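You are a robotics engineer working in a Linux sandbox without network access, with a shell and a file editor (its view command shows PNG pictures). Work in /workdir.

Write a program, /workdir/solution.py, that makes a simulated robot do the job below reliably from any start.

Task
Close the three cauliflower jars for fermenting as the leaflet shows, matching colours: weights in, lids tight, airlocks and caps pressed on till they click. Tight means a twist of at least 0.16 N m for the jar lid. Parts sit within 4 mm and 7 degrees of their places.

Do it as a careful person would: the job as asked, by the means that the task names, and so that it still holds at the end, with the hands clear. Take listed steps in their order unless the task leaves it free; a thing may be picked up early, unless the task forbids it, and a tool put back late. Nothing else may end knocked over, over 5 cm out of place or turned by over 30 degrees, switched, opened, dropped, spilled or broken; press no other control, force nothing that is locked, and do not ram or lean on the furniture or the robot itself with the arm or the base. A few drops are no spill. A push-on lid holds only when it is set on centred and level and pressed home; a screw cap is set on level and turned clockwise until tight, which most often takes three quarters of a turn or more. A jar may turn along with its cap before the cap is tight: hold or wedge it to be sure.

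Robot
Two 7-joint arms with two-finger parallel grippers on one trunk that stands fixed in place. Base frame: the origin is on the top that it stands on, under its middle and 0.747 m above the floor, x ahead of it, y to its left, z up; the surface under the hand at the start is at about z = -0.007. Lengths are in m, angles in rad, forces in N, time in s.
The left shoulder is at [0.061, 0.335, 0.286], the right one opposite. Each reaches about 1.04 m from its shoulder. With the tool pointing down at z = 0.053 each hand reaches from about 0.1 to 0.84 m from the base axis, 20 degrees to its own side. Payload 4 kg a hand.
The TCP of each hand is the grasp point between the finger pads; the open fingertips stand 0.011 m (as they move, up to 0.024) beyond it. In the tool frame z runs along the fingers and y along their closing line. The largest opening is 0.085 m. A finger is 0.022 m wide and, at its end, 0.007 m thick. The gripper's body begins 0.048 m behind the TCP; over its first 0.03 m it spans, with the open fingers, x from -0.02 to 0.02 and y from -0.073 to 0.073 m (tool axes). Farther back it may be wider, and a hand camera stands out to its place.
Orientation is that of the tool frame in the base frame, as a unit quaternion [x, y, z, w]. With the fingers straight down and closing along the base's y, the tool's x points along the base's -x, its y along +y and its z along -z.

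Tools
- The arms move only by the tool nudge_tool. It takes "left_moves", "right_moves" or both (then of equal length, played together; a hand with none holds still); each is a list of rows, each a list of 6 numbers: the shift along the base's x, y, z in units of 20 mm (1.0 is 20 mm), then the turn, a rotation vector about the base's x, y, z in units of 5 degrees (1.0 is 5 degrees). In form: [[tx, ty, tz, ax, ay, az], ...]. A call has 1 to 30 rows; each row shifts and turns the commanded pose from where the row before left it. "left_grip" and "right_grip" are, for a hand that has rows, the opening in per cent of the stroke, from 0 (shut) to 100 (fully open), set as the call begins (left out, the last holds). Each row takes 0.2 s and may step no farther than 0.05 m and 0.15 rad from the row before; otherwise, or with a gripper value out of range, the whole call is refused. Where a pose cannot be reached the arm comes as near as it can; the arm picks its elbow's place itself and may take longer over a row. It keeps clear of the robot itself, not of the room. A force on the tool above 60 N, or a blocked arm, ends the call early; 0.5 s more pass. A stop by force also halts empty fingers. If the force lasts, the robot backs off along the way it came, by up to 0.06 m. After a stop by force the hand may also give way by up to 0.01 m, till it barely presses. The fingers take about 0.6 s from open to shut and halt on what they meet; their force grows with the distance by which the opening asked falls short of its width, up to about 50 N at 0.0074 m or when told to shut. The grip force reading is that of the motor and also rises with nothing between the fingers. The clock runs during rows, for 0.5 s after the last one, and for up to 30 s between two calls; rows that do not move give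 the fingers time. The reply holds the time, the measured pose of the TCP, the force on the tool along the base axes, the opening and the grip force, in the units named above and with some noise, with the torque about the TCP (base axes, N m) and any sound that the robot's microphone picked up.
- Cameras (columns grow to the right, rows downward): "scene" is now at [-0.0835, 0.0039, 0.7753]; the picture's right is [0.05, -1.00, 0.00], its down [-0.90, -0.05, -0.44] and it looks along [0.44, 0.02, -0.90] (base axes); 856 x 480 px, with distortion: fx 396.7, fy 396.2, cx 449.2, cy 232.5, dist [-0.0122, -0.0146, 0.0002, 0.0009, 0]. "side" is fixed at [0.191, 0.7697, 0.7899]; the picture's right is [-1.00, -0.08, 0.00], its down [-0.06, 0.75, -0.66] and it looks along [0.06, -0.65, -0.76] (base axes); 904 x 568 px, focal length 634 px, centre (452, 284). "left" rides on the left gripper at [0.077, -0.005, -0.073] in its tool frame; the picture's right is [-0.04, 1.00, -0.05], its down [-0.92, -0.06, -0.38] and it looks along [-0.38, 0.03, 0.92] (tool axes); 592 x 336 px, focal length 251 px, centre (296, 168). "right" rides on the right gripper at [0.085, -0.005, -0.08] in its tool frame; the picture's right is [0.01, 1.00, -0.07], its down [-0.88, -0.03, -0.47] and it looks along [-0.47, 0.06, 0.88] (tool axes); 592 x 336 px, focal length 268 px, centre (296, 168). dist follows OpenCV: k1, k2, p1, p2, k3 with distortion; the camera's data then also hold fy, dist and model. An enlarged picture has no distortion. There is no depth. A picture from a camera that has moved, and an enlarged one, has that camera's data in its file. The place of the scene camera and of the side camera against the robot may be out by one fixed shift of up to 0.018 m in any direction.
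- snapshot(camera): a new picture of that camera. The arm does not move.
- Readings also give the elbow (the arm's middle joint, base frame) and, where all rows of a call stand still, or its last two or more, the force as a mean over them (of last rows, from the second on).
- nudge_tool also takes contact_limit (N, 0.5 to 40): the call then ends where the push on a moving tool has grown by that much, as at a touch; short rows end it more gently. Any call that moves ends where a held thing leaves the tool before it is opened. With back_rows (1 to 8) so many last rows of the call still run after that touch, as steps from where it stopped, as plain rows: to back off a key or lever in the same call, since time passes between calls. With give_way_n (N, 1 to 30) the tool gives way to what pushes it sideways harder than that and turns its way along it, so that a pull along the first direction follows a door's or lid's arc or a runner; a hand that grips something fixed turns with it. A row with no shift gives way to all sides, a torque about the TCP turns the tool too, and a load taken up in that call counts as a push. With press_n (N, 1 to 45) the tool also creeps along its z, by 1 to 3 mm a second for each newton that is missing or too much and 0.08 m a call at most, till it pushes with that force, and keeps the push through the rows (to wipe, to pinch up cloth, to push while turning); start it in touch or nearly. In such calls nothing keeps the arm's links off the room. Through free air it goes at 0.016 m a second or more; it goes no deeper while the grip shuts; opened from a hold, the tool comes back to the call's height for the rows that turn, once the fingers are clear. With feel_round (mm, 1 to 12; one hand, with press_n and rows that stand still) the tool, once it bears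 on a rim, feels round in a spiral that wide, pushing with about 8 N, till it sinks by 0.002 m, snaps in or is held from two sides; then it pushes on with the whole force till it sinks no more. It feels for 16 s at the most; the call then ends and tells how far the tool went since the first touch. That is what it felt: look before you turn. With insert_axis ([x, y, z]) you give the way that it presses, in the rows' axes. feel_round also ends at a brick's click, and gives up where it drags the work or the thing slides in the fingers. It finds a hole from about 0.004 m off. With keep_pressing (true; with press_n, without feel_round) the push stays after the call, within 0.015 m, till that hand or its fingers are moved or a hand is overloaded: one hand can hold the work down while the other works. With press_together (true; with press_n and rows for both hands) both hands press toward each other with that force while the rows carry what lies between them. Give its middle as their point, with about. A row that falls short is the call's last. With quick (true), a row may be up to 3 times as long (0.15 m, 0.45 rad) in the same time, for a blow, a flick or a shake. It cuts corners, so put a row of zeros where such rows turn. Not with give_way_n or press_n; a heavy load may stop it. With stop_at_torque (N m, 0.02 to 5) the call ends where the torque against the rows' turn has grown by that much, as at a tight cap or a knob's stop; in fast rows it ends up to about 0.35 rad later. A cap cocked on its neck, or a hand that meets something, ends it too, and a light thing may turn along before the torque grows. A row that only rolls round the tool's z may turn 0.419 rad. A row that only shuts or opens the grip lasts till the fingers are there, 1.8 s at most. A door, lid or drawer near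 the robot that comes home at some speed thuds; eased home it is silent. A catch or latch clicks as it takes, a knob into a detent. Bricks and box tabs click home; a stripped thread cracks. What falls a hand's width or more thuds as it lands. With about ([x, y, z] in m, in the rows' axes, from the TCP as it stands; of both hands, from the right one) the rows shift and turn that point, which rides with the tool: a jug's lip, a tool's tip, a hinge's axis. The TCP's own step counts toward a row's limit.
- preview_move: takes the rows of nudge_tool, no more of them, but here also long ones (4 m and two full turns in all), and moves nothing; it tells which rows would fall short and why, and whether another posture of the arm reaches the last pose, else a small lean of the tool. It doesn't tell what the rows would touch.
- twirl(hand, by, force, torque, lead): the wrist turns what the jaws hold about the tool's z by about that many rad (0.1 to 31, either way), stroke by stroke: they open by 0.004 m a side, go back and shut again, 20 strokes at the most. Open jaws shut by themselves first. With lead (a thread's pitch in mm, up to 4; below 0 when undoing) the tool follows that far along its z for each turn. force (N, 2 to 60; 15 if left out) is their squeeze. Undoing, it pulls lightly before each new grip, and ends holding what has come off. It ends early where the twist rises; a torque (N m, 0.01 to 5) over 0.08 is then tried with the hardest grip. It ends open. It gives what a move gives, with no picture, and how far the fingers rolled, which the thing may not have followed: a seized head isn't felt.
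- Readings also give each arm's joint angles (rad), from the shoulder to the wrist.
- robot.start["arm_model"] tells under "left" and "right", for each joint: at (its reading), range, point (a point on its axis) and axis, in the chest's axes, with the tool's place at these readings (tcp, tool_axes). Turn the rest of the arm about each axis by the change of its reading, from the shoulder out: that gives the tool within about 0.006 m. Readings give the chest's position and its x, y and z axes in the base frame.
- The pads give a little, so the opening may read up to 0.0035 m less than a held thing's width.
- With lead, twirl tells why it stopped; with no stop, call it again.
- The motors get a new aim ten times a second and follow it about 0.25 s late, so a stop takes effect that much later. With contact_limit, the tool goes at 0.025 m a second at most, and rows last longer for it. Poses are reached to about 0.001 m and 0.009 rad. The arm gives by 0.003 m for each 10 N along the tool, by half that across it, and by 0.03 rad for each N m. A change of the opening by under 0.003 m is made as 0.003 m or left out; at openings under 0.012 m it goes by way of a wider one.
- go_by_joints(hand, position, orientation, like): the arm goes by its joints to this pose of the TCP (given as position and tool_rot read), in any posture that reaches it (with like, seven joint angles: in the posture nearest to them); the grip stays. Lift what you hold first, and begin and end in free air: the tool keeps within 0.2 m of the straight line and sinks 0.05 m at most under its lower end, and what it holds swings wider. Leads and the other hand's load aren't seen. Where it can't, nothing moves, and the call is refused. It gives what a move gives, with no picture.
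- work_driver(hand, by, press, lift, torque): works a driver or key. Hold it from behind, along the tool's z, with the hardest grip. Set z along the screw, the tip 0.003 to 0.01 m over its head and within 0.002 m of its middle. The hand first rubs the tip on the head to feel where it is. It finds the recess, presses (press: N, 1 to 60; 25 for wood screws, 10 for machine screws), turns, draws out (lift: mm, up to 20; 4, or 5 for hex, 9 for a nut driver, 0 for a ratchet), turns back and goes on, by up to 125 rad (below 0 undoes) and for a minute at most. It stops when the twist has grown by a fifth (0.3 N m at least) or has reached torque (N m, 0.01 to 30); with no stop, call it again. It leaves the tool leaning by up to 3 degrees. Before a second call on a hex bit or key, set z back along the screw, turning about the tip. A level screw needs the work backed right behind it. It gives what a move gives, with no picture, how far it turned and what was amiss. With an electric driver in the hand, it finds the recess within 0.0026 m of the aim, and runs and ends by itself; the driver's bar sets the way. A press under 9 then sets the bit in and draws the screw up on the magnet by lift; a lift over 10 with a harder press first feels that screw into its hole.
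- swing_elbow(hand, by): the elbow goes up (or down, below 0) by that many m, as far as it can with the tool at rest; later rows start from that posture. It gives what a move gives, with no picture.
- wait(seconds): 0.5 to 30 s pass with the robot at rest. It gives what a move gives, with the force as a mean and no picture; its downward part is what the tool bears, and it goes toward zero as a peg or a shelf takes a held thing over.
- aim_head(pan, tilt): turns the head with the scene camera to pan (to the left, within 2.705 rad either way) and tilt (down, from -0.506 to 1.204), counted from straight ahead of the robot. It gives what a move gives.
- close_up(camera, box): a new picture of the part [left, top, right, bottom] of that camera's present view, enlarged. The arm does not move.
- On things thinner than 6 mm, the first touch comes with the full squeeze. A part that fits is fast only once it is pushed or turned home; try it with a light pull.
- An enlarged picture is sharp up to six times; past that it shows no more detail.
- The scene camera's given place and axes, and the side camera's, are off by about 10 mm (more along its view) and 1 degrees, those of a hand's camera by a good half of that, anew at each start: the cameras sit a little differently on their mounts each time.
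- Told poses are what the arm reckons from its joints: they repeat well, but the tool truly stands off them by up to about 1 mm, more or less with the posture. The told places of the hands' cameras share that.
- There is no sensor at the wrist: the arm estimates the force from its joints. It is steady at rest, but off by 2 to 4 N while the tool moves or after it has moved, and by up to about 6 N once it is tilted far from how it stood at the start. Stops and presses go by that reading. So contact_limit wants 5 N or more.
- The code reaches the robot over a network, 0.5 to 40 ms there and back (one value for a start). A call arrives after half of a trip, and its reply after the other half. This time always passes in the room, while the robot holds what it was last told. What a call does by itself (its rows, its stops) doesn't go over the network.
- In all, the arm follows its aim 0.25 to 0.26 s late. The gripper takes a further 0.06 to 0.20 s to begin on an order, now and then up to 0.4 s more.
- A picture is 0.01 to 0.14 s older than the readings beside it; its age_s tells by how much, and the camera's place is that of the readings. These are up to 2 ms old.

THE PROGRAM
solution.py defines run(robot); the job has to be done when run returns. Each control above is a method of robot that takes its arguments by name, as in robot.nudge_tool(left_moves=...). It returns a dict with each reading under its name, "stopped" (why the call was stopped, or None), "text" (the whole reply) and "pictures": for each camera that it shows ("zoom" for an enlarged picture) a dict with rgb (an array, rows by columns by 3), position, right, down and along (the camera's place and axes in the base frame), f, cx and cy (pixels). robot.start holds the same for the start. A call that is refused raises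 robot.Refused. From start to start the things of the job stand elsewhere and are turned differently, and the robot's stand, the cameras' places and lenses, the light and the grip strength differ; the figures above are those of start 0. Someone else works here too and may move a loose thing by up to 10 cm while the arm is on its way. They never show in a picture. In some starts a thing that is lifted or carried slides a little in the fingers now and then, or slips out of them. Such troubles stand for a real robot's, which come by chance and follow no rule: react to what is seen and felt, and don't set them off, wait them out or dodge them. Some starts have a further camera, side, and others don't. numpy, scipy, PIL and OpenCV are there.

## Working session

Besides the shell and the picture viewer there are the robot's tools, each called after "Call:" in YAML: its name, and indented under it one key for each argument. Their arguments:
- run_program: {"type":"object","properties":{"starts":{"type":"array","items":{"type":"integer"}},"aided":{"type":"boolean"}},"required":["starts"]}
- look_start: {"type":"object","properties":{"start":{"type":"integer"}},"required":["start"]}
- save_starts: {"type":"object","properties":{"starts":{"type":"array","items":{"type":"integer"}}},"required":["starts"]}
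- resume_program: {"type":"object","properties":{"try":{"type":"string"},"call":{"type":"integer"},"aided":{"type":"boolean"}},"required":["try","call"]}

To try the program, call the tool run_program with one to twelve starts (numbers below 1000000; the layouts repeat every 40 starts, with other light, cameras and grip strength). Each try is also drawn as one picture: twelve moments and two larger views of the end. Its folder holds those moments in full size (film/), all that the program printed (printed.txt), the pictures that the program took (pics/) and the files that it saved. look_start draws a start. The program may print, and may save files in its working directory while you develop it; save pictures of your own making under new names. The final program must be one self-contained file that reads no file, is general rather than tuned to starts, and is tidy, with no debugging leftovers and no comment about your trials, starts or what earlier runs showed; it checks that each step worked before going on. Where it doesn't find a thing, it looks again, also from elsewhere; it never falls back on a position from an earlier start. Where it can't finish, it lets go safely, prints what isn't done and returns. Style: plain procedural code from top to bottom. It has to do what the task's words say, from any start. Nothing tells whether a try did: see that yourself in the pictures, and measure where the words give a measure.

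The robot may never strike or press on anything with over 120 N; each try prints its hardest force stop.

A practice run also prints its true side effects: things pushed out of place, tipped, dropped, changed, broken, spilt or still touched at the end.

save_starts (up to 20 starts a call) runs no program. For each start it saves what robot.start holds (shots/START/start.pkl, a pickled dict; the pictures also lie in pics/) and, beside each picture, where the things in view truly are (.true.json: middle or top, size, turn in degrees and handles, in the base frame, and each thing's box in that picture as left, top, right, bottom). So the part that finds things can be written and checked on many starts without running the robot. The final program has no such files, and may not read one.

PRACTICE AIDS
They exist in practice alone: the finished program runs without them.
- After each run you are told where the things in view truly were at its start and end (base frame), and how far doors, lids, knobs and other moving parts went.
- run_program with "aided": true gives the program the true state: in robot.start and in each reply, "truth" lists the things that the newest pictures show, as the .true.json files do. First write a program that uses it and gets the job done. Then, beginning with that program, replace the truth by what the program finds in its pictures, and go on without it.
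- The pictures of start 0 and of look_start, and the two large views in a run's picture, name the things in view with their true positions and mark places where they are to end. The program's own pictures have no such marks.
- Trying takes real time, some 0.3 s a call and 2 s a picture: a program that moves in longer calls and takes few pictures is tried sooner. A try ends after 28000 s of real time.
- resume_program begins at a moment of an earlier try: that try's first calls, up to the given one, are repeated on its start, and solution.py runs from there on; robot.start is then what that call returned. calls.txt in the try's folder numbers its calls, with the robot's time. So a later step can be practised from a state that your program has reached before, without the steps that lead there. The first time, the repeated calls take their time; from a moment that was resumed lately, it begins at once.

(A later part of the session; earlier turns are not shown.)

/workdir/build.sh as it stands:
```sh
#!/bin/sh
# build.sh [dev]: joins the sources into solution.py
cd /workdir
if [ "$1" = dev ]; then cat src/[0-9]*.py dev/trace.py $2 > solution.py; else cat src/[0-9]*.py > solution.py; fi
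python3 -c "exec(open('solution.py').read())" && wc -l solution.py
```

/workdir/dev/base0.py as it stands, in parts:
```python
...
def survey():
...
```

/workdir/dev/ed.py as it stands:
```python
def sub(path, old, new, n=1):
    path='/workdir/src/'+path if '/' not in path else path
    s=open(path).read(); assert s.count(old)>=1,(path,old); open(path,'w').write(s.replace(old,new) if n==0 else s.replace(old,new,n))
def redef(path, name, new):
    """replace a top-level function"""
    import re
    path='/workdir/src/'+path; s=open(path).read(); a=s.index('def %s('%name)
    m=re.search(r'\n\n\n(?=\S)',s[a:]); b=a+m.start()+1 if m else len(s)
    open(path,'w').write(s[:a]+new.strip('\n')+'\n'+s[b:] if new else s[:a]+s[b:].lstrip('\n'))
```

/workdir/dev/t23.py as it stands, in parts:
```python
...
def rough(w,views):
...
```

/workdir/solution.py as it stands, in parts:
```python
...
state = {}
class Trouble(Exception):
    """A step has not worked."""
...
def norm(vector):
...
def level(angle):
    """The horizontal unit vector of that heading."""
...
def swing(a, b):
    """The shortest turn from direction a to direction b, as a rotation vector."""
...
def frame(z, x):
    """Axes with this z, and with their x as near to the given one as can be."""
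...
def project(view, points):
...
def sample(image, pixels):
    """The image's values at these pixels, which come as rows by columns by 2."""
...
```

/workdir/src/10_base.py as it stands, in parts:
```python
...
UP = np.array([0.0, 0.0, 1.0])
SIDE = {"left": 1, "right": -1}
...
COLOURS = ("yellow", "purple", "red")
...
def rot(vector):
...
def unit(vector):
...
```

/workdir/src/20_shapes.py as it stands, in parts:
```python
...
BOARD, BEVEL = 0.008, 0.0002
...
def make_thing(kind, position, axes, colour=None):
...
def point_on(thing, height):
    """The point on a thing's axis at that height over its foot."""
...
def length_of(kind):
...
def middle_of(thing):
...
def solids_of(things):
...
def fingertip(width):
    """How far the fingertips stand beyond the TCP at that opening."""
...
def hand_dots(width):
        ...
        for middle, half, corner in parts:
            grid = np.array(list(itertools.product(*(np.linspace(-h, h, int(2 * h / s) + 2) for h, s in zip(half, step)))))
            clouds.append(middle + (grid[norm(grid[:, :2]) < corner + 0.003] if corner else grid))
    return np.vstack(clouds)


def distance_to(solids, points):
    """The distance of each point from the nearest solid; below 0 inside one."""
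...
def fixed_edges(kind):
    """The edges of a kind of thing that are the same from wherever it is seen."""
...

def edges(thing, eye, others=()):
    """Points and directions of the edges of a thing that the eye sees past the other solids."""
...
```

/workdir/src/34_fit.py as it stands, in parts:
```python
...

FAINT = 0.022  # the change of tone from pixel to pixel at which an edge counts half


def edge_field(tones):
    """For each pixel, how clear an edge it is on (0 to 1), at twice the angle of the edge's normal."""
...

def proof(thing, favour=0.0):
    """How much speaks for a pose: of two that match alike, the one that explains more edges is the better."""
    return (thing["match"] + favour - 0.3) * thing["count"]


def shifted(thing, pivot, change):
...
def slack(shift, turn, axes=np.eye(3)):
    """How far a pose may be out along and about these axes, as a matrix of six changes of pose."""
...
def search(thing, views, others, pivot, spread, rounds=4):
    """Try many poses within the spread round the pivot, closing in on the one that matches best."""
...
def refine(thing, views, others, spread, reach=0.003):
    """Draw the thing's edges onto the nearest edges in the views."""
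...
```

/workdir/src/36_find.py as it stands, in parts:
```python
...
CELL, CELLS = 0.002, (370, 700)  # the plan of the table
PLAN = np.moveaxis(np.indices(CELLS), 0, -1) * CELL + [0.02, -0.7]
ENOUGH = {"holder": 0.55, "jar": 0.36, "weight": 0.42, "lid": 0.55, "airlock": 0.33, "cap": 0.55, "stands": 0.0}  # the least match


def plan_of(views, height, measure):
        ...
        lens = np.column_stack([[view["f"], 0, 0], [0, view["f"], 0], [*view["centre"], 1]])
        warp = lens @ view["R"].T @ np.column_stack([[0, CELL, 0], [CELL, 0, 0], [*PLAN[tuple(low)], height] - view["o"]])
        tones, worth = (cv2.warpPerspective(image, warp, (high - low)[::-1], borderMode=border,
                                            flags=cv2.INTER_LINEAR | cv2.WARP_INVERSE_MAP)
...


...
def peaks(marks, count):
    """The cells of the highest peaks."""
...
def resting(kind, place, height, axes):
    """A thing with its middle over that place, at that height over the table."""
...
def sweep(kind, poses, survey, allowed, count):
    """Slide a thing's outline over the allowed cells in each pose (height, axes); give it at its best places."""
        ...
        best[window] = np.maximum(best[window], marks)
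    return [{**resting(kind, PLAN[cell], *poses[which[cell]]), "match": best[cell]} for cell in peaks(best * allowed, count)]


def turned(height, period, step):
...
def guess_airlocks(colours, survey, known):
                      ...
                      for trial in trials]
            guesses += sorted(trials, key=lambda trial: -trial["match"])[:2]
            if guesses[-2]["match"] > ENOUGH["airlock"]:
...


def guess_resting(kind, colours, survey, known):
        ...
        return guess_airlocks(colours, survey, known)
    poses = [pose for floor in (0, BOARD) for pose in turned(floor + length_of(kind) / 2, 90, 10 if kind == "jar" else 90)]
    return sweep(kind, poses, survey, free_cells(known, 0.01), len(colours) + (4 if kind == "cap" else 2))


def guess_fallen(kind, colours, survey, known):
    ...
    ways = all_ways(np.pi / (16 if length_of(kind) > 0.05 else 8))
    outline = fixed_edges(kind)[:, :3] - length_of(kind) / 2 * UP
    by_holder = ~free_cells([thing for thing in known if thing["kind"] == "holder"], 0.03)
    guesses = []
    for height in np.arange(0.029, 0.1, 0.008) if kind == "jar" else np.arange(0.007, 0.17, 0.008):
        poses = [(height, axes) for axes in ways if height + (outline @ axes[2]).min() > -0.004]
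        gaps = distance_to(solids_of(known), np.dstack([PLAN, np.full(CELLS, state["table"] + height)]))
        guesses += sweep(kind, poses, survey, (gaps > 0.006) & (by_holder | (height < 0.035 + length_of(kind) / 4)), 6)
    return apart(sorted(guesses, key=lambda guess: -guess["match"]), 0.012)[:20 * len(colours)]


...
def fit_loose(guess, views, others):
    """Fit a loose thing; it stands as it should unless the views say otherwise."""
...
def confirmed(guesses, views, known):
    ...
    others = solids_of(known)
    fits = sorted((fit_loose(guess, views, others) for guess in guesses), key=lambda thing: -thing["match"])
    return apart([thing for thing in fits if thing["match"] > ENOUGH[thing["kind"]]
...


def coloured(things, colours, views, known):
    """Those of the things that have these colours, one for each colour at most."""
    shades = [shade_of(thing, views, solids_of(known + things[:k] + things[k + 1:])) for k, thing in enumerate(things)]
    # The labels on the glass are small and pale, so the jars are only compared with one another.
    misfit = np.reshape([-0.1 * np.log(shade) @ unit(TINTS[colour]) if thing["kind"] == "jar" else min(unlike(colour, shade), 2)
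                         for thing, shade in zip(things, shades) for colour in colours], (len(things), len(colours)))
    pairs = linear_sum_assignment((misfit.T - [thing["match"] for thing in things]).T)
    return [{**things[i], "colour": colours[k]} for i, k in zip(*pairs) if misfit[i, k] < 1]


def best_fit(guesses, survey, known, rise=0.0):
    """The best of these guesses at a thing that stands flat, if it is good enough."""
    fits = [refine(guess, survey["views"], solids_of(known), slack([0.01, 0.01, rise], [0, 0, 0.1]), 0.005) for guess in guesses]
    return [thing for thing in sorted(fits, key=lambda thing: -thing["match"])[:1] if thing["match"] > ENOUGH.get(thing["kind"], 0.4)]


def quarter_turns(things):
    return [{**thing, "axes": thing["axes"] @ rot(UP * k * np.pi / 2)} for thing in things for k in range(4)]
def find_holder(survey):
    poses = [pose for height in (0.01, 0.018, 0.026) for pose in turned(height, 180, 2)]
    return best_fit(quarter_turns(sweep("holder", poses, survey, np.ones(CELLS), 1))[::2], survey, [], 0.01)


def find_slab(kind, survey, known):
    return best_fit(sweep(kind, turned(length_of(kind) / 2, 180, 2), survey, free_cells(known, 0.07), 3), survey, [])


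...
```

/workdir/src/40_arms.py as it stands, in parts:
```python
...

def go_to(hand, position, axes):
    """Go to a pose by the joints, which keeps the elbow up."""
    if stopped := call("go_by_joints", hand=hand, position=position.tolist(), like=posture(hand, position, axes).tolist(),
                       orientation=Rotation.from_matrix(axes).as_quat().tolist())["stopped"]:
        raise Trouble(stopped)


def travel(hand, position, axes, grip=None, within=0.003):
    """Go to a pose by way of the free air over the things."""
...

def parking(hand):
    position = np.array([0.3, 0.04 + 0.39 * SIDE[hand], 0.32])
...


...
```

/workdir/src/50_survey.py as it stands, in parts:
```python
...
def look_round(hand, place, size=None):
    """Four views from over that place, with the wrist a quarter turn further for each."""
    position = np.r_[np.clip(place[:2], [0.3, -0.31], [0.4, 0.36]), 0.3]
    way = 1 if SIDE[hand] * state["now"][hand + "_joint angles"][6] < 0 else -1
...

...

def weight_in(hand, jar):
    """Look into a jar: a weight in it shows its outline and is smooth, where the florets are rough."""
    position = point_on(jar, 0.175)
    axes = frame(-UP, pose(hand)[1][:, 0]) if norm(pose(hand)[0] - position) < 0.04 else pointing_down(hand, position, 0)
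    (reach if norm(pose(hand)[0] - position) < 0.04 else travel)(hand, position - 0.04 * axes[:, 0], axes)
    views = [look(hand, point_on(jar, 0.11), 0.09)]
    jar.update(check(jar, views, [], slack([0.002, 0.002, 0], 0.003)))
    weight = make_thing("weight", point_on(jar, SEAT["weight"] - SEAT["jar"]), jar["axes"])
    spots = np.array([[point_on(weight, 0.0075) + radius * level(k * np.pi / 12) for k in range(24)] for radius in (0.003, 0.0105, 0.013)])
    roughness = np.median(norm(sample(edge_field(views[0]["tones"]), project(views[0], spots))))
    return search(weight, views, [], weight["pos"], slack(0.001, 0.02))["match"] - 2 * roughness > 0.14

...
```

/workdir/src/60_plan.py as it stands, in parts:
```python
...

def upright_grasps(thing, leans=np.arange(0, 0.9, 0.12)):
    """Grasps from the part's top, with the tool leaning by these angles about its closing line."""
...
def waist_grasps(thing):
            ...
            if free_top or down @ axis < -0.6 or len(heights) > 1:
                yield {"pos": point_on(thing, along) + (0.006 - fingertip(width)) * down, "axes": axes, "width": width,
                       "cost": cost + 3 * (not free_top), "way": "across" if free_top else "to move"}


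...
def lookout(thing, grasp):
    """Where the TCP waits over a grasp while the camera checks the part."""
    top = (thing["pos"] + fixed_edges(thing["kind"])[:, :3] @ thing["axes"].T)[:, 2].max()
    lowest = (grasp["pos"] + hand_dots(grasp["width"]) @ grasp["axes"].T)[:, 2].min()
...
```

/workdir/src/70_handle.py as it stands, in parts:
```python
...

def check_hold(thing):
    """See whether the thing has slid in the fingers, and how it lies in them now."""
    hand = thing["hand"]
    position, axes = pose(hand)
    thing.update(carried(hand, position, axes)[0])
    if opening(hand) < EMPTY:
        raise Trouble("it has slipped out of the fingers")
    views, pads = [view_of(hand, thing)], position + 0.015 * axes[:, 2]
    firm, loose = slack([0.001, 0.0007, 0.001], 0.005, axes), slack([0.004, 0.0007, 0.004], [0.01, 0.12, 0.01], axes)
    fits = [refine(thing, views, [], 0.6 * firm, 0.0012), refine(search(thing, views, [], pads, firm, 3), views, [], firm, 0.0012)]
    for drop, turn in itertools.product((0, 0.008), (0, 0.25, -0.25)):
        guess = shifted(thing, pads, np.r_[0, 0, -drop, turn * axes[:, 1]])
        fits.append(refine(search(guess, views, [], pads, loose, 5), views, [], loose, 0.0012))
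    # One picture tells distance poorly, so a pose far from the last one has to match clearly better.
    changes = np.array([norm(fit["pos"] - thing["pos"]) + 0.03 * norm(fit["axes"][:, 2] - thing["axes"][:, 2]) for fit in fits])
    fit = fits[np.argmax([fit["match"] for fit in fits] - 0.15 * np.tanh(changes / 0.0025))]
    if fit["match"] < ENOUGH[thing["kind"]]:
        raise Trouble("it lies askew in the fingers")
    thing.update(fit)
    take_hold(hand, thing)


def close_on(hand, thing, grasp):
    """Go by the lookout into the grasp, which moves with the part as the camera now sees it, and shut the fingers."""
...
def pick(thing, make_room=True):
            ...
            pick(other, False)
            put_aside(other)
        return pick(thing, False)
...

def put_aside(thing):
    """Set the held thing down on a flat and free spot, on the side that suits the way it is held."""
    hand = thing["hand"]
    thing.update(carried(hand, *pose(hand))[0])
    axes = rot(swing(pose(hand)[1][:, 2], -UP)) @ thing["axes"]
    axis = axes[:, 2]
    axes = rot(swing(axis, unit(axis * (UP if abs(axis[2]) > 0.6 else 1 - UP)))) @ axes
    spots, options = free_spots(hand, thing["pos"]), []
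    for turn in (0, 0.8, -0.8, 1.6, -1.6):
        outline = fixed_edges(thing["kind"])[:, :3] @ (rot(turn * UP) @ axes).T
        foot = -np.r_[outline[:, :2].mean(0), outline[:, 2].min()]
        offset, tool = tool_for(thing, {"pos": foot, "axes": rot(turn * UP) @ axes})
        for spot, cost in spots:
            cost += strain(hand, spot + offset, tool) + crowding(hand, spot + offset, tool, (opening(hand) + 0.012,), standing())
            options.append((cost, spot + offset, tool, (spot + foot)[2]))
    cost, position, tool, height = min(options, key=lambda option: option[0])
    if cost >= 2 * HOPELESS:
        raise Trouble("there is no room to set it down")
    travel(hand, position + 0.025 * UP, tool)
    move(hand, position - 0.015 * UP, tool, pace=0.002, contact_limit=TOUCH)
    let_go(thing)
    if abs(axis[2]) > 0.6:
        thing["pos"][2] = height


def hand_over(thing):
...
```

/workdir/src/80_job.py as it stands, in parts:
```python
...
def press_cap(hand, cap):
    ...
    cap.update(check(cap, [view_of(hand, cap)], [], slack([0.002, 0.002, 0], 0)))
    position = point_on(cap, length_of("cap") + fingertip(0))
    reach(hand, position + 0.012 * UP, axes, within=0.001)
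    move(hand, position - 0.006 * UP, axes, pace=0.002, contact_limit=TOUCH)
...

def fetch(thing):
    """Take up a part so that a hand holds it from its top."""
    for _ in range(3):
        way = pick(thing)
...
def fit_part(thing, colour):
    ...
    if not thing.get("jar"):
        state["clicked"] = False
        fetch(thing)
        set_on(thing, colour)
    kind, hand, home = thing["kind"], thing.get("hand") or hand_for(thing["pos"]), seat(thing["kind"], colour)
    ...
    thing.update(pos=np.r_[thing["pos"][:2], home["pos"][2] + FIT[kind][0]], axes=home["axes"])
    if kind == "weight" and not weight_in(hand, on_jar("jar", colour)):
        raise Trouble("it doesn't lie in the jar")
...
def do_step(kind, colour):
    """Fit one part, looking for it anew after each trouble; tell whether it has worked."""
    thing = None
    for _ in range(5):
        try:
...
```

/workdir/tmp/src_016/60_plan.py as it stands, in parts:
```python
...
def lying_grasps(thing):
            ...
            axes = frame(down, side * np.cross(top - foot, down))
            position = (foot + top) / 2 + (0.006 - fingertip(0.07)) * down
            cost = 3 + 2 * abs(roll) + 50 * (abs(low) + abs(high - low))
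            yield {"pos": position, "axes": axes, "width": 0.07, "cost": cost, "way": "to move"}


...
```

View /workdir/tmp/a.png

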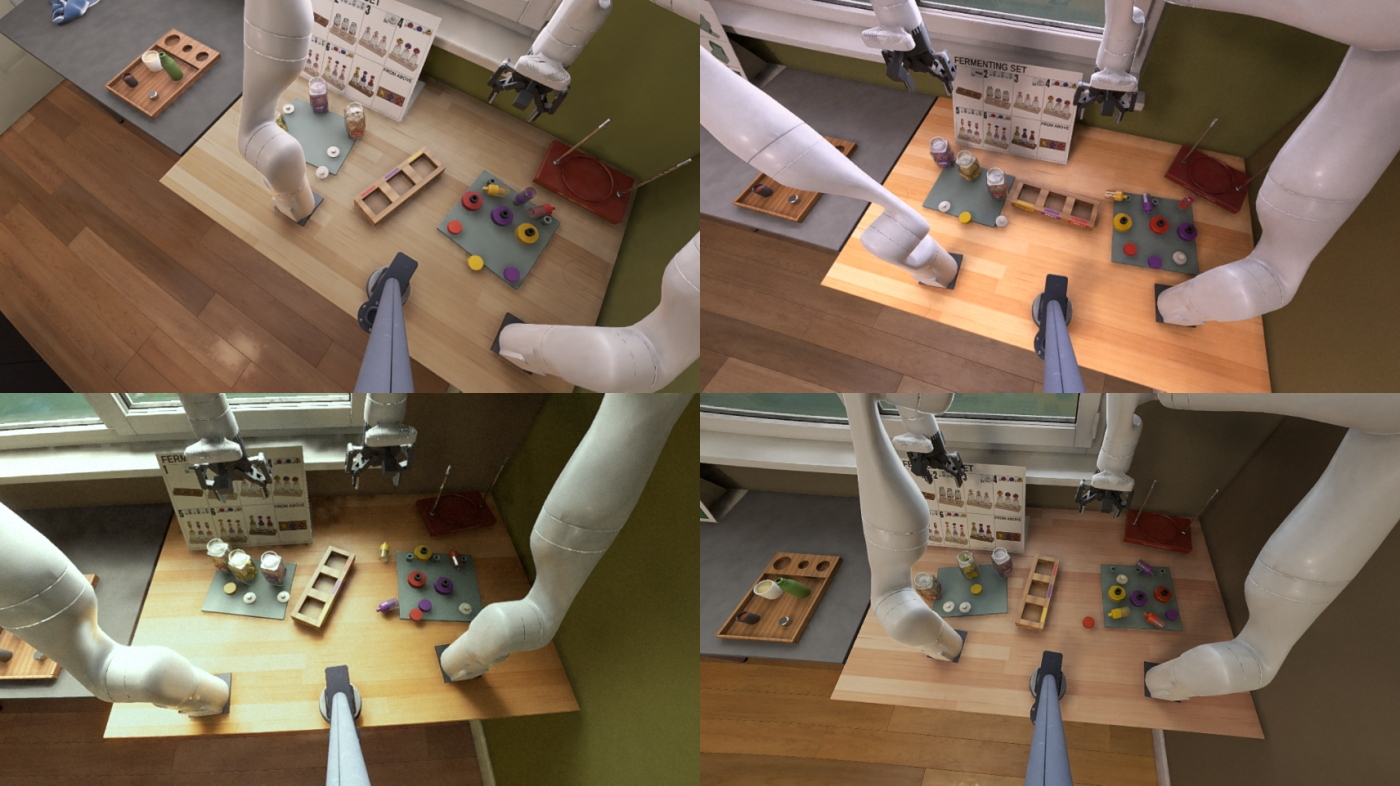

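```bash
cd /workdir && cp -r src tmp/src_019 && python3 - <<'E'
exec(open('dev/ed.py').read())
import glob
sub('20_shapes.py','''            grid = np.array(list(itertools.product(*(np.linspace(-h, h, int(2 * h / s) + 2) for h, s in zip(half, step)))))
''','''            ticks = [np.linspace(-h, h, int(2 * h / s) + 2) for h, s in zip(half, step)]
            grid = np.array(list(itertools.product(*ticks)))
''')
sub('36_find.py','''ENOUGH = {"holder": 0.55, "jar": 0.36, "weight": 0.42, "lid": 0.55, "airlock": 0.33, "cap": 0.55, "stands": 0.0}  # the least match
''','''# The least match at which a thing counts as seen.
ENOUGH = {"holder": 0.55, "jar": 0.36, "weight": 0.42, "lid": 0.55, "airlock": 0.33, "cap": 0.55,
          "small board": 0.4, "large board": 0.4, "stands": 0.0, "press": 0.4}
''')
sub('36_find.py','''        warp = lens @ view["R"].T @ np.column_stack([[0, CELL, 0], [CELL, 0, 0], [*PLAN[tuple(low)], height] - view["o"]])
''','''        plane = np.column_stack([[0, CELL, 0], [CELL, 0, 0], [*PLAN[tuple(low)], height] - view["o"]])
        warp = lens @ view["R"].T @ plane
''')
sub('36_find.py','''    return [{**resting(kind, PLAN[cell], *poses[which[cell]]), "match": best[cell]} for cell in peaks(best * allowed, count)]
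''','''    return [{**resting(kind, PLAN[cell], *poses[which[cell]]), "match": best[cell]}
            for cell in peaks(best * allowed, count)]
''')
sub('36_find.py','''    poses = [pose for floor in (0, BOARD) for pose in turned(floor + length_of(kind) / 2, 90, 10 if kind == "jar" else 90)]
''','''    poses = turned(np.array([0, BOARD]) + length_of(kind) / 2, 90, 10 if kind == "jar" else 90)
''')
redef('36_find.py','turned','''
def turned(heights, period, step):
    """Upright poses at these heights, turned in steps through the period (both in degrees)."""
    return [(height, rot(UP * angle)) for height in heights for angle in np.radians(np.arange(0, period, step))]
''')
sub('36_find.py','''    poses = [pose for height in (0.01, 0.018, 0.026) for pose in turned(height, 180, 2)]
    return best_fit(quarter_turns(sweep("holder", poses, survey, np.ones(CELLS), 1))[::2], survey, [], 0.01)
''','''    guesses = sweep("holder", turned((0.01, 0.018, 0.026), 180, 2), survey, np.ones(CELLS), 1)
    return best_fit(quarter_turns(guesses)[::2], survey, [], 0.01)
''')
sub('36_find.py','turned(length_of(kind) / 2, 180, 2)','turned([length_of(kind) / 2], 180, 2)')
redef('36_find.py','coloured','''
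def coloured(things, colours, views, known):
    """Those of the things that have these colours, one for each colour at most."""
    misfit = np.zeros((len(things), len(colours)))
    for k, thing in enumerate(things):
        shade = shade_of(thing, views, solids_of(known + things[:k] + things[k + 1:]))
        if thing["kind"] == "jar":  # the labels are small and pale, so the jars are only compared with one another
            misfit[k] = [-0.1 * np.log(shade) @ unit(TINTS[colour]) for colour in colours]
        else:
            misfit[k] = [min(unlike(colour, shade), 2) for colour in colours]
    pairs = linear_sum_assignment((misfit.T - [thing["match"] for thing in things]).T)
    return [{**things[i], "colour": colours[k]} for i, k in zip(*pairs) if misfit[i, k] < 1]
''')
redef('36_find.py','best_fit','''
def best_fit(guesses, survey, known, rise=0.0):
    """The best of these guesses at a thing that stands flat, as a list that is empty if none is good enough."""
    spread = slack([0.01, 0.01, rise], [0, 0, 0.1])
    fits = best_first(refine(guess, survey["views"], solids_of(known), spread, 0.005) for guess in guesses)
    return [thing for thing in fits[:1] if thing["match"] > ENOUGH[thing["kind"]]]
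''')
sub('34_fit.py','''def proof(thing, favour=0.0):
    """How much speaks for a pose: of two that match alike, the one that explains more edges is the better."""
    return (thing["match"] + favour - 0.3) * thing["count"]
''','''def best_first(things):
    return sorted(things, key=lambda thing: -thing["match"])


def proof(thing):
    """How much speaks for a pose: of two that match alike, the one that explains more edges is the better."""
    return (thing["match"] - 0.3) * thing["count"]
''')
sub('36_find.py','sorted(trials, key=lambda trial: -trial["match"])','best_first(trials)')
sub('36_find.py','sorted(guesses, key=lambda guess: -guess["match"])','best_first(guesses)')
sub('36_find.py','sorted((fit_loose(guess, views, others) for guess in guesses), key=lambda thing: -thing["match"])','best_first(fit_loose(guess, views, others) for guess in guesses)')
sub('50_survey.py','np.clip(place[:2], [0.3, -0.31], [0.4, 0.36])','np.clip(place[:2], [0.3, -0.31], [0.4, max(0.36, place[1] - 0.08)])')
for f in sorted(glob.glob('src/*.py')):
    s=open(f).read().strip('\n')+'\n'
    open(f,'w').write(s if '10_' in f else '\n\n'+s)
E
./build.sh; awk 'length>120 {print FILENAME": "FNR": "$0}' src/*.py
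```

```text
1661 solution.py
src/36_find.py: 229:     points = cloud[(cloud[:, 2] > state["table"] + 0.02) & (cloud[:, 0] > 0.2) & (distance_to(solids_of(known), cloud) > 0.02)]
src/36_find.py: 247:     near, far = (refine(search(thing, views, others, middle_of(thing), width * spread, rounds), views, others, spread, 0.0012)
src/40_arms.py: 34:     """Tool axes with the fingers straight down and the camera turned by that much from the side away from the shoulder."""
src/40_arms.py: 104:     load = [thing["pos"] + fixed_edges(thing["kind"])[::3, :3] @ thing["axes"].T for thing in carried(hand, position, axes)]
src/40_arms.py: 115:     if stopped := call("go_by_joints", hand=hand, position=position.tolist(), like=posture(hand, position, axes).tolist(),
src/50_survey.py: 8: FIT = {"jar": (0.0, 0.022), "weight": (0.012, 0.009), "lid": (0.006, 0.009), "airlock": (0.001, 0.0115), "cap": (0.001, 0.008)}
src/50_survey.py: 134:     axes = frame(-UP, pose(hand)[1][:, 0]) if norm(pose(hand)[0] - position) < 0.04 else pointing_down(hand, position, 0)
src/50_survey.py: 139:     spots = np.array([[point_on(weight, 0.0075) + radius * level(k * np.pi / 12) for k in range(24)] for radius in (0.003, 0.0105, 0.013)])
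src/50_survey.py: 147:         if coloured([fit], missing(kind), views, standing()) and all(norm(middle_of(fit) - place) > 0.015 for place in tried):
src/50_survey.py: 153:     """Look over the loose parts anew, first round that place and then all over the table, till none of that kind is missing."""
src/50_survey.py: 155:     for place in [place] + sorted([(0.34, 0.33), (0.34, -0.3), (0.36, 0.03)], key=lambda other: abs(other[1] - place[1])):
src/60_plan.py: 6: GRIP = {"jar": (0.058, 0.055), "weight": (0.015, 0.0105), "lid": (0.055, 0.004), "airlock": (0.031, 0.044), "cap": (0.038, 0.003)}
src/60_plan.py: 24:             yield {"pos": position, "axes": axes, "width": width, "cost": 2 * lean + askew, "way": "to move" if askew else "upright"}
src/60_plan.py: 32:         for along, lean in itertools.product(heights, (0, 0.2, -0.2, 0.4, -0.4, 0.7, -0.7)) if abs(across[2]) < 0.51 else ():
src/60_plan.py: 50:             yield {"pos": (foot + top) / 2 + (0.006 - fingertip(0.07)) * down, "axes": frame(down, side * np.cross(top - foot, down)),
src/60_plan.py: 74:     return np.interp(gap, [-0.002, 0, 0.002, 0.004, 0.012], [HOPELESS, 10, 3, 1, 0]) + np.interp(beyond, [0, 0.06, 0.12], [0, 2.5, HOPELESS])
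src/60_plan.py: 100:         options += [{**grasp, "open": min(grasp["width"] + gap, WIDE), "cost": cost + extra} for gap, extra in ((0.016, 0), (0.008, 0.5))]
src/60_plan.py: 119:     return [other for other in loose_parts() if other is not thing and distance_to(solids_of([other]), points).min() < 0.004]
src/60_plan.py: 159:         options.append((3 * strain(giver, *give) + strain(taker, *take) - 0.5 * give[1][2, 0] - take[1][0, 0], give, side))
src/70_handle.py: 28:     fits = [refine(thing, views, [], 0.6 * firm, 0.0012), refine(search(thing, views, [], pads, firm, 3), views, [], firm, 0.0012)]
src/70_handle.py: 33:     changes = np.array([norm(fit["pos"] - thing["pos"]) + 0.03 * norm(fit["axes"][:, 2] - thing["axes"][:, 2]) for fit in fits])
src/70_handle.py: 120:             cost += strain(hand, spot + offset, tool) + crowding(hand, spot + offset, tool, (opening(hand) + 0.012,), standing())
src/80_job.py: 38:         touched = move(hand, position - (0.003 if kind == "weight" else 0.012) * UP, axes, pace=0.002, contact_limit=TOUCH)
```

```bash
cd /workdir && python3 - <<'E'
exec(open('dev/ed.py').read())
sub('36_find.py','''    points = cloud[(cloud[:, 2] > state["table"] + 0.02) & (cloud[:, 0] > 0.2) & (distance_to(solids_of(known), cloud) > 0.02)]
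''','''    points = cloud[(cloud[:, 2] > state["table"] + 0.02) & (cloud[:, 0] > 0.2)]
    points = points[distance_to(solids_of(known), points) > 0.02]
''')
sub('36_find.py','''    near, far = (refine(search(thing, views, others, middle_of(thing), width * spread, rounds), views, others, spread, 0.0012)
                 for width, rounds in ((1, 3), (2.5, 5)))
''','''    near = search(thing, views, others, middle_of(thing), spread, 3)
    far = search(thing, views, others, middle_of(thing), 2.5 * spread, 5)
    near, far = (refine(rough, views, others, spread, FINE) for rough in (near, far))
''')
sub('34_fit.py','''counts half
''','''counts half
FINE = 0.0012  # how far off an edge is sought for a pose that is nearly right
''')
sub('40_arms.py','''"""Tool axes with the fingers straight down and the camera turned by that much from the side away from the shoulder."""''','''"""Tool axes with the fingers straight down; with no turn, the camera is on the side away from the shoulder."""''')
sub('40_arms.py','''    load = [thing["pos"] + fixed_edges(thing["kind"])[::3, :3] @ thing["axes"].T for thing in carried(hand, position, axes)]
''','''    load = [outline(thing)[::3] for thing in carried(hand, position, axes)]
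''')
sub('20_shapes.py','''def edges(thing, eye''','''def outline(thing):
    """Points along all edges of a thing."""
    return thing["pos"] + fixed_edges(thing["kind"])[:, :3] @ thing["axes"].T


def edges(thing, eye''')
sub('60_plan.py','''(thing["pos"] + fixed_edges(thing["kind"])[:, :3] @ thing["axes"].T)[:, 2].max()''','''outline(thing)[:, 2].max()''')
sub('36_find.py','''    outline = fixed_edges(kind)[:, :3] - length_of(kind) / 2 * UP
''','''    points = outline(make_thing(kind, -length_of(kind) / 2 * UP, np.eye(3)))
''')
sub('36_find.py','(outline @ axes[2])','(points @ axes[2])')
redef('40_arms.py','go_to','''
def go_to(hand, position, axes):
    """Go to a pose by the joints, which keeps the elbow up."""
    reply = call("go_by_joints", hand=hand, position=position.tolist(), like=posture(hand, position, axes).tolist(),
                 orientation=Rotation.from_matrix(axes).as_quat().tolist())
    if reply["stopped"]:
        raise Trouble(reply["stopped"])
''')
sub('40_arms.py','''def parking(hand):''','''def hover(hand, point, behind=0.0):
    """Hold the fingers straight down with the TCP at the point, or that far behind it as the camera sees it."""
    position, axes = pose(hand)
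    close_by = norm(position - point) < 0.05
    axes = frame(-UP, axes[:, 0]) if close_by else pointing_down(hand, point, 0)
    (reach if close_by else travel)(hand, point - behind * axes[:, 0], axes)


def parking(hand):''')
sub('50_survey.py','''FIT = {"jar": (0.0, 0.022), "weight": (0.012, 0.009), "lid": (0.006, 0.009), "airlock": (0.001, 0.0115), "cap": (0.001, 0.008)}''','''FIT = {"jar": (0.0, 0.022), "weight": (0.012, 0.009), "lid": (0.006, 0.009),
       "airlock": (0.001, 0.0115), "cap": (0.001, 0.008)}''')
redef('50_survey.py','weight_in','''
def weight_in(hand, jar):
    """Look into a jar: a weight in it shows its outline and is smooth, where the florets are rough."""
    hover(hand, point_on(jar, 0.175), 0.04)
    view = look(hand, point_on(jar, 0.11), 0.09)
    jar.update(check(jar, [view], [], slack([0.002, 0.002, 0], 0.003)))
    weight = make_thing("weight", point_on(jar, SEAT["weight"] - SEAT["jar"]), jar["axes"])
    rings = np.multiply.outer([0.003, 0.0105, 0.013], [level(k * np.pi / 12) for k in range(24)])
    roughness = np.median(norm(sample(edge_field(view["tones"]), project(view, point_on(weight, 0.0075) + rings))))
    return search(weight, [view], [], weight["pos"], slack(0.001, 0.02))["match"] - 2 * roughness > 0.2
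''')
sub('50_survey.py','''        if coloured([fit], missing(kind), views, standing()) and all(norm(middle_of(fit) - place) > 0.015 for place in tried):
''','''        new = all(norm(middle_of(fit) - place) > 0.015 for place in tried)
        if new and coloured([fit], missing(kind), views, standing()):
''')
sub('50_survey.py','''"""Look over the loose parts anew, first round that place and then all over the table, till none of that kind is missing."""''','''"""Look over the loose parts anew, round that place and then all over the table, till that kind is complete."""''')
sub('50_survey.py','''    for place in [place] + sorted([(0.34, 0.33), (0.34, -0.3), (0.36, 0.03)], key=lambda other: abs(other[1] - place[1])):
''','''    others = sorted([(0.34, 0.33), (0.34, -0.3), (0.36, 0.03)], key=lambda other: abs(other[1] - place[1]))
    for place in [place] + others:
''')
sub('60_plan.py','''"lid": (0.055, 0.004), "airlock": (0.031, 0.044)''','''"lid": (0.055, 0.004),
        "airlock": (0.031, 0.044)''')
sub('60_plan.py','''def upright_grasps(''','''def make_grasp(position, axes, width, cost, way):
    """A pose of the TCP at a part. Its way is "upright" (ready to fit), "across" (to hand over) or "to move"."""
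    return {"pos": position, "axes": axes, "width": width, "cost": cost, "way": way}


def upright_grasps(''')
sub('60_plan.py','''{"pos": position, "axes": axes, "width": width, "cost": 2 * lean + askew, "way": "to move" if askew else "upright"}''','''make_grasp(position, axes, width, 2 * lean + askew, "to move" if askew else "upright")''')
sub('60_plan.py','''        for along, lean in itertools.product(heights, (0, 0.2, -0.2, 0.4, -0.4, 0.7, -0.7)) if abs(across[2]) < 0.51 else ():
''','''        if abs(across[2]) > 0.51:
            continue
        for along, lean in itertools.product(heights, (0, 0.2, -0.2, 0.4, -0.4, 0.7, -0.7)):
''')
sub('60_plan.py','''                yield {"pos": point_on(thing, along) + (0.006 - fingertip(width)) * down, "axes": axes, "width": width,
                       "cost": cost + 3 * (not free_top), "way": "across" if free_top else "to move"}
''','''                position = point_on(thing, along) + (0.006 - fingertip(width)) * down
                yield make_grasp(position, axes, width, cost + 3 * (not free_top), "across" if free_top else "to move")
''')
sub('60_plan.py','''            yield {"pos": (foot + top) / 2 + (0.006 - fingertip(0.07)) * down, "axes": frame(down, side * np.cross(top - foot, down)),
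                   "width": 0.07, "cost": 3 + 2 * abs(roll) + 50 * (abs(low) + abs(high - low)), "way": "to move"}
''','''            position = (foot + top) / 2 + (0.006 - fingertip(0.07)) * down
            cost = 3 + 2 * abs(roll) + 50 * (abs(low) + abs(high - low))
            yield make_grasp(position, frame(down, side * np.cross(top - foot, down)), 0.07, cost, "to move")
''')
sub('60_plan.py','''[HOPELESS, 10, 3, 1, 0]) + np.interp(beyond, [0, 0.06, 0.12], [0, 2.5, HOPELESS])''','''[HOPELESS, 10, 3, 1, 0])
            + np.interp(beyond, [0, 0.06, 0.12], [0, 2.5, HOPELESS]))''')
sub('60_plan.py','''    return np.interp(gap''','''    return (np.interp(gap''')
sub('60_plan.py','''"cost": cost + extra} for gap''','''"cost": cost + extra}
                    for gap''')
sub('60_plan.py','''for other in loose_parts() if other is not thing and''','''for other in loose_parts()
            if other is not thing and''')
sub('60_plan.py','''        options.append((3 * strain(giver, *give) + strain(taker, *take) - 0.5 * give[1][2, 0] - take[1][0, 0], give, side))
''','''        cost = 3 * strain(giver, *give) + strain(taker, *take) - 0.5 * give[1][2, 0] - take[1][0, 0]
        options.append((cost, give, side))
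''')
redef('70_handle.py','check_hold','''
def check_hold(thing):
    """See whether the thing has slid in the fingers, and how it lies in them now."""
    hand = thing["hand"]
    position, axes = pose(hand)
    thing.update(carried(hand, position, axes)[0])
    if opening(hand) < EMPTY:
        raise Trouble("it has slipped out of the fingers")
    views, pads = [view_of(hand, thing)], position + 0.015 * axes[:, 2]
    firm, loose = slack([0.001, 0.0007, 0.001], 0.005, axes), slack([0.004, 0.0007, 0.004], [0.01, 0.12, 0.01], axes)
    fits = [refine(thing, views, [], 0.6 * firm, FINE),
            refine(search(thing, views, [], pads, firm, 3), views, [], firm, FINE)]
    for drop, turn in itertools.product((0, 0.008), (0, 0.25, -0.25)):
        guess = shifted(thing, pads, np.r_[0, 0, -drop, turn * axes[:, 1]])
        fits.append(refine(search(guess, views, [], pads, loose, 5), views, [], loose, FINE))
    # One picture tells distance poorly, so a pose far from the last one has to match clearly better.
    changes = [norm(fit["pos"] - thing["pos"]) + 0.03 * norm(fit["axes"][:, 2] - thing["axes"][:, 2]) for fit in fits]
    fit = fits[np.argmax([fit["match"] - 0.15 * np.tanh(change / 0.0025) for fit, change in zip(fits, changes)])]
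    if fit["match"] < ENOUGH[thing["kind"]]:
        raise Trouble("it lies askew in the fingers")
    thing.update(fit)
    take_hold(hand, thing)
''')
redef('70_handle.py','put_aside','''
def put_aside(thing):
    """Set the held thing down on a flat and free spot, on the side that suits the way it is held."""
    hand = thing["hand"]
    thing.update(carried(hand, *pose(hand))[0])
    axes = rot(swing(pose(hand)[1][:, 2], -UP)) @ thing["axes"]
    on_end = abs(axes[2, 2]) > 0.6
    axes = rot(swing(axes[:, 2], unit(axes[:, 2] * (UP if on_end else 1 - UP)))) @ axes
    spots, widths, options = free_spots(hand, thing["pos"]), (opening(hand) + 0.012,), []
    for turn in (0, 0.8, -0.8, 1.6, -1.6):
        rest = make_thing(thing["kind"], np.zeros(3), rot(turn * UP) @ axes)
        rest["pos"] -= np.r_[outline(rest)[:, :2].mean(0), outline(rest)[:, 2].min()]
        offset, tool = tool_for(thing, rest)
        for spot, cost in spots:
            cost += strain(hand, spot + offset, tool) + crowding(hand, spot + offset, tool, widths, standing())
            options.append((cost, spot + offset, tool, spot[2] + rest["pos"][2]))
    cost, position, tool, height = min(options, key=lambda option: option[0])
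    if cost >= 2 * HOPELESS:
        raise Trouble("there is no room to set it down")
    travel(hand, position + 0.025 * UP, tool)
    move(hand, position - 0.015 * UP, tool, pace=0.002, contact_limit=TOUCH)
    let_go(thing)
    if on_end:
        thing["pos"][2] = height
''')
sub('80_job.py','''        touched = move(hand, position - (0.003 if kind == "weight" else 0.012) * UP, axes, pace=0.002, contact_limit=TOUCH)
''','''        deepest = position - (0.003 if kind == "weight" else 0.012) * UP
        touched = move(hand, deepest, axes, pace=0.002, contact_limit=TOUCH)
''')
sub('80_job.py','''    axes = frame(-UP, pose(hand)[1][:, 0])
    if norm(pose(hand)[0] - cap["pos"]) > 0.07:
        axes = pointing_down(hand, cap["pos"], 0)
        travel(hand, point_on(cap, 0.07), axes)
    reach(hand, point_on(cap, 0.07), axes)
''','''    hover(hand, point_on(cap, 0.07))
''')
sub('80_job.py','''    position = point_on(cap, length_of("cap") + fingertip(0))
''','''    position, axes = point_on(cap, length_of("cap") + fingertip(0)), frame(-UP, pose(hand)[1][:, 0])
''')
E
./build.sh; awk 'length>120 {print FILENAME": "FNR": "$0}' src/*.py; python3 -m pyflakes solution.py 2>&1 | head; grep -n "outline" solution.py | head -20
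```

```text
1690 solution.py
python3.13: No module named pyflakes
4:matching their known outlines to the edges in the pictures. Then the jars go into
254:def outline(thing):
615:    """Slide a thing's outline over the allowed cells in each pose (height, axes); give it at its best places."""
690:    points = outline(make_thing(kind, -length_of(kind) / 2 * UP, np.eye(3)))
914:    load = [outline(thing)[::3] for thing in carried(hand, position, axes)]
1126:    """Look into a jar: a weight in it shows its outline and is smooth, where the florets are rough."""
1263:    top = outline(thing)[:, 2].max()
1456:        rest["pos"] -= np.r_[outline(rest)[:, :2].mean(0), outline(rest)[:, 2].min()]
```

```bash
cd /workdir && grep -h "twirl" runs/019_start40/out.txt | head -2 | cut -c1-500; python3 - <<'E'
exec(open('dev/ed.py').read())
sub('80_job.py','''        state["clicked"] = False
        fetch(thing)
''','''        fetch(thing)
        state["clicked"] = False
''')
sub('80_job.py','''    thing = None
    for _ in range(5):''','''    thing, state["clicked"] = None, False
    for _ in range(5):''')
sub('80_job.py','''rolled += float(re.search(r"rolled: (-?[\\d.]+)", text)[1])''','''rolled += sum(map(float, re.findall(r"rolled: (-?\\d+\\.?\\d*)", text)))''')
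redef('80_job.py','run','''
def stand_clear():
    """Leave both hands empty and out of the way, as far as that can be done."""
    try:
        free_hands()
    except Trouble as trouble:
        print(f"A part is still in the hand: {trouble}.")
    for hand in SIDE:
        try:
            park(hand)
        except Trouble as trouble:
            print(f"The {hand} hand is not drawn back: {trouble}.")


def run(robot):
    begin(robot)
    undone = {colour: list(STEPS) for colour in COLOURS}
    try:
        survey_table()
        for kind, colour in itertools.product(STEPS, COLOURS):
            if undone[colour][0] == kind and do_step(kind, colour):
                undone[colour].remove(kind)
    except Trouble as trouble:
        print(f"Stopped: {trouble}.")
    stand_clear()
    for colour, steps in undone.items():
        print(f"The {colour} jar", f"is not done; it lacks: {', '.join(steps)}." if steps else "is closed.")
''')
s=open('src/50_survey.py').read()
s+='''

def survey_table():
    """Find everything on the table, looking again from elsewhere for what isn't found at once."""
    views = first_views()
    try:
        find_all(views)
    except Trouble:
        for place in ((0.3, 0.18), (0.3, -0.12)):
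            views += look_round(hand_for(place), place)
        find_all(views)
    for kind in filter(missing, STEPS):
        take_stock(kind, (0.36, 0.2 if kind == "jar" else -0.2))
'''
open('src/50_survey.py','w').write(s)
E
./build.sh dev; grep -n "rolled" src/80_job.py
```

```text
 404  874.8       twirl right  [181.6 -24.7 126.5] F [0.7 0.3 0.6] w 0.0688 the twist at the wrist rose to the torque asked for fingers rolled: 9.111 strokes: 5
 461 1023.1       twirl right  [240.4  41.5 126.6] F [ 1.4  0.9 -0.5] w 0.0696 the twist at the wrist rose to the torque asked for fingers rolled: 9.215 strokes: 5
1808 solution.py
70:    rolled = 0.0
73:        rolled += sum(map(float, re.findall(r"rolled: (-?\d+\.?\d*)", text)))
78:    if rolled < 4:
```

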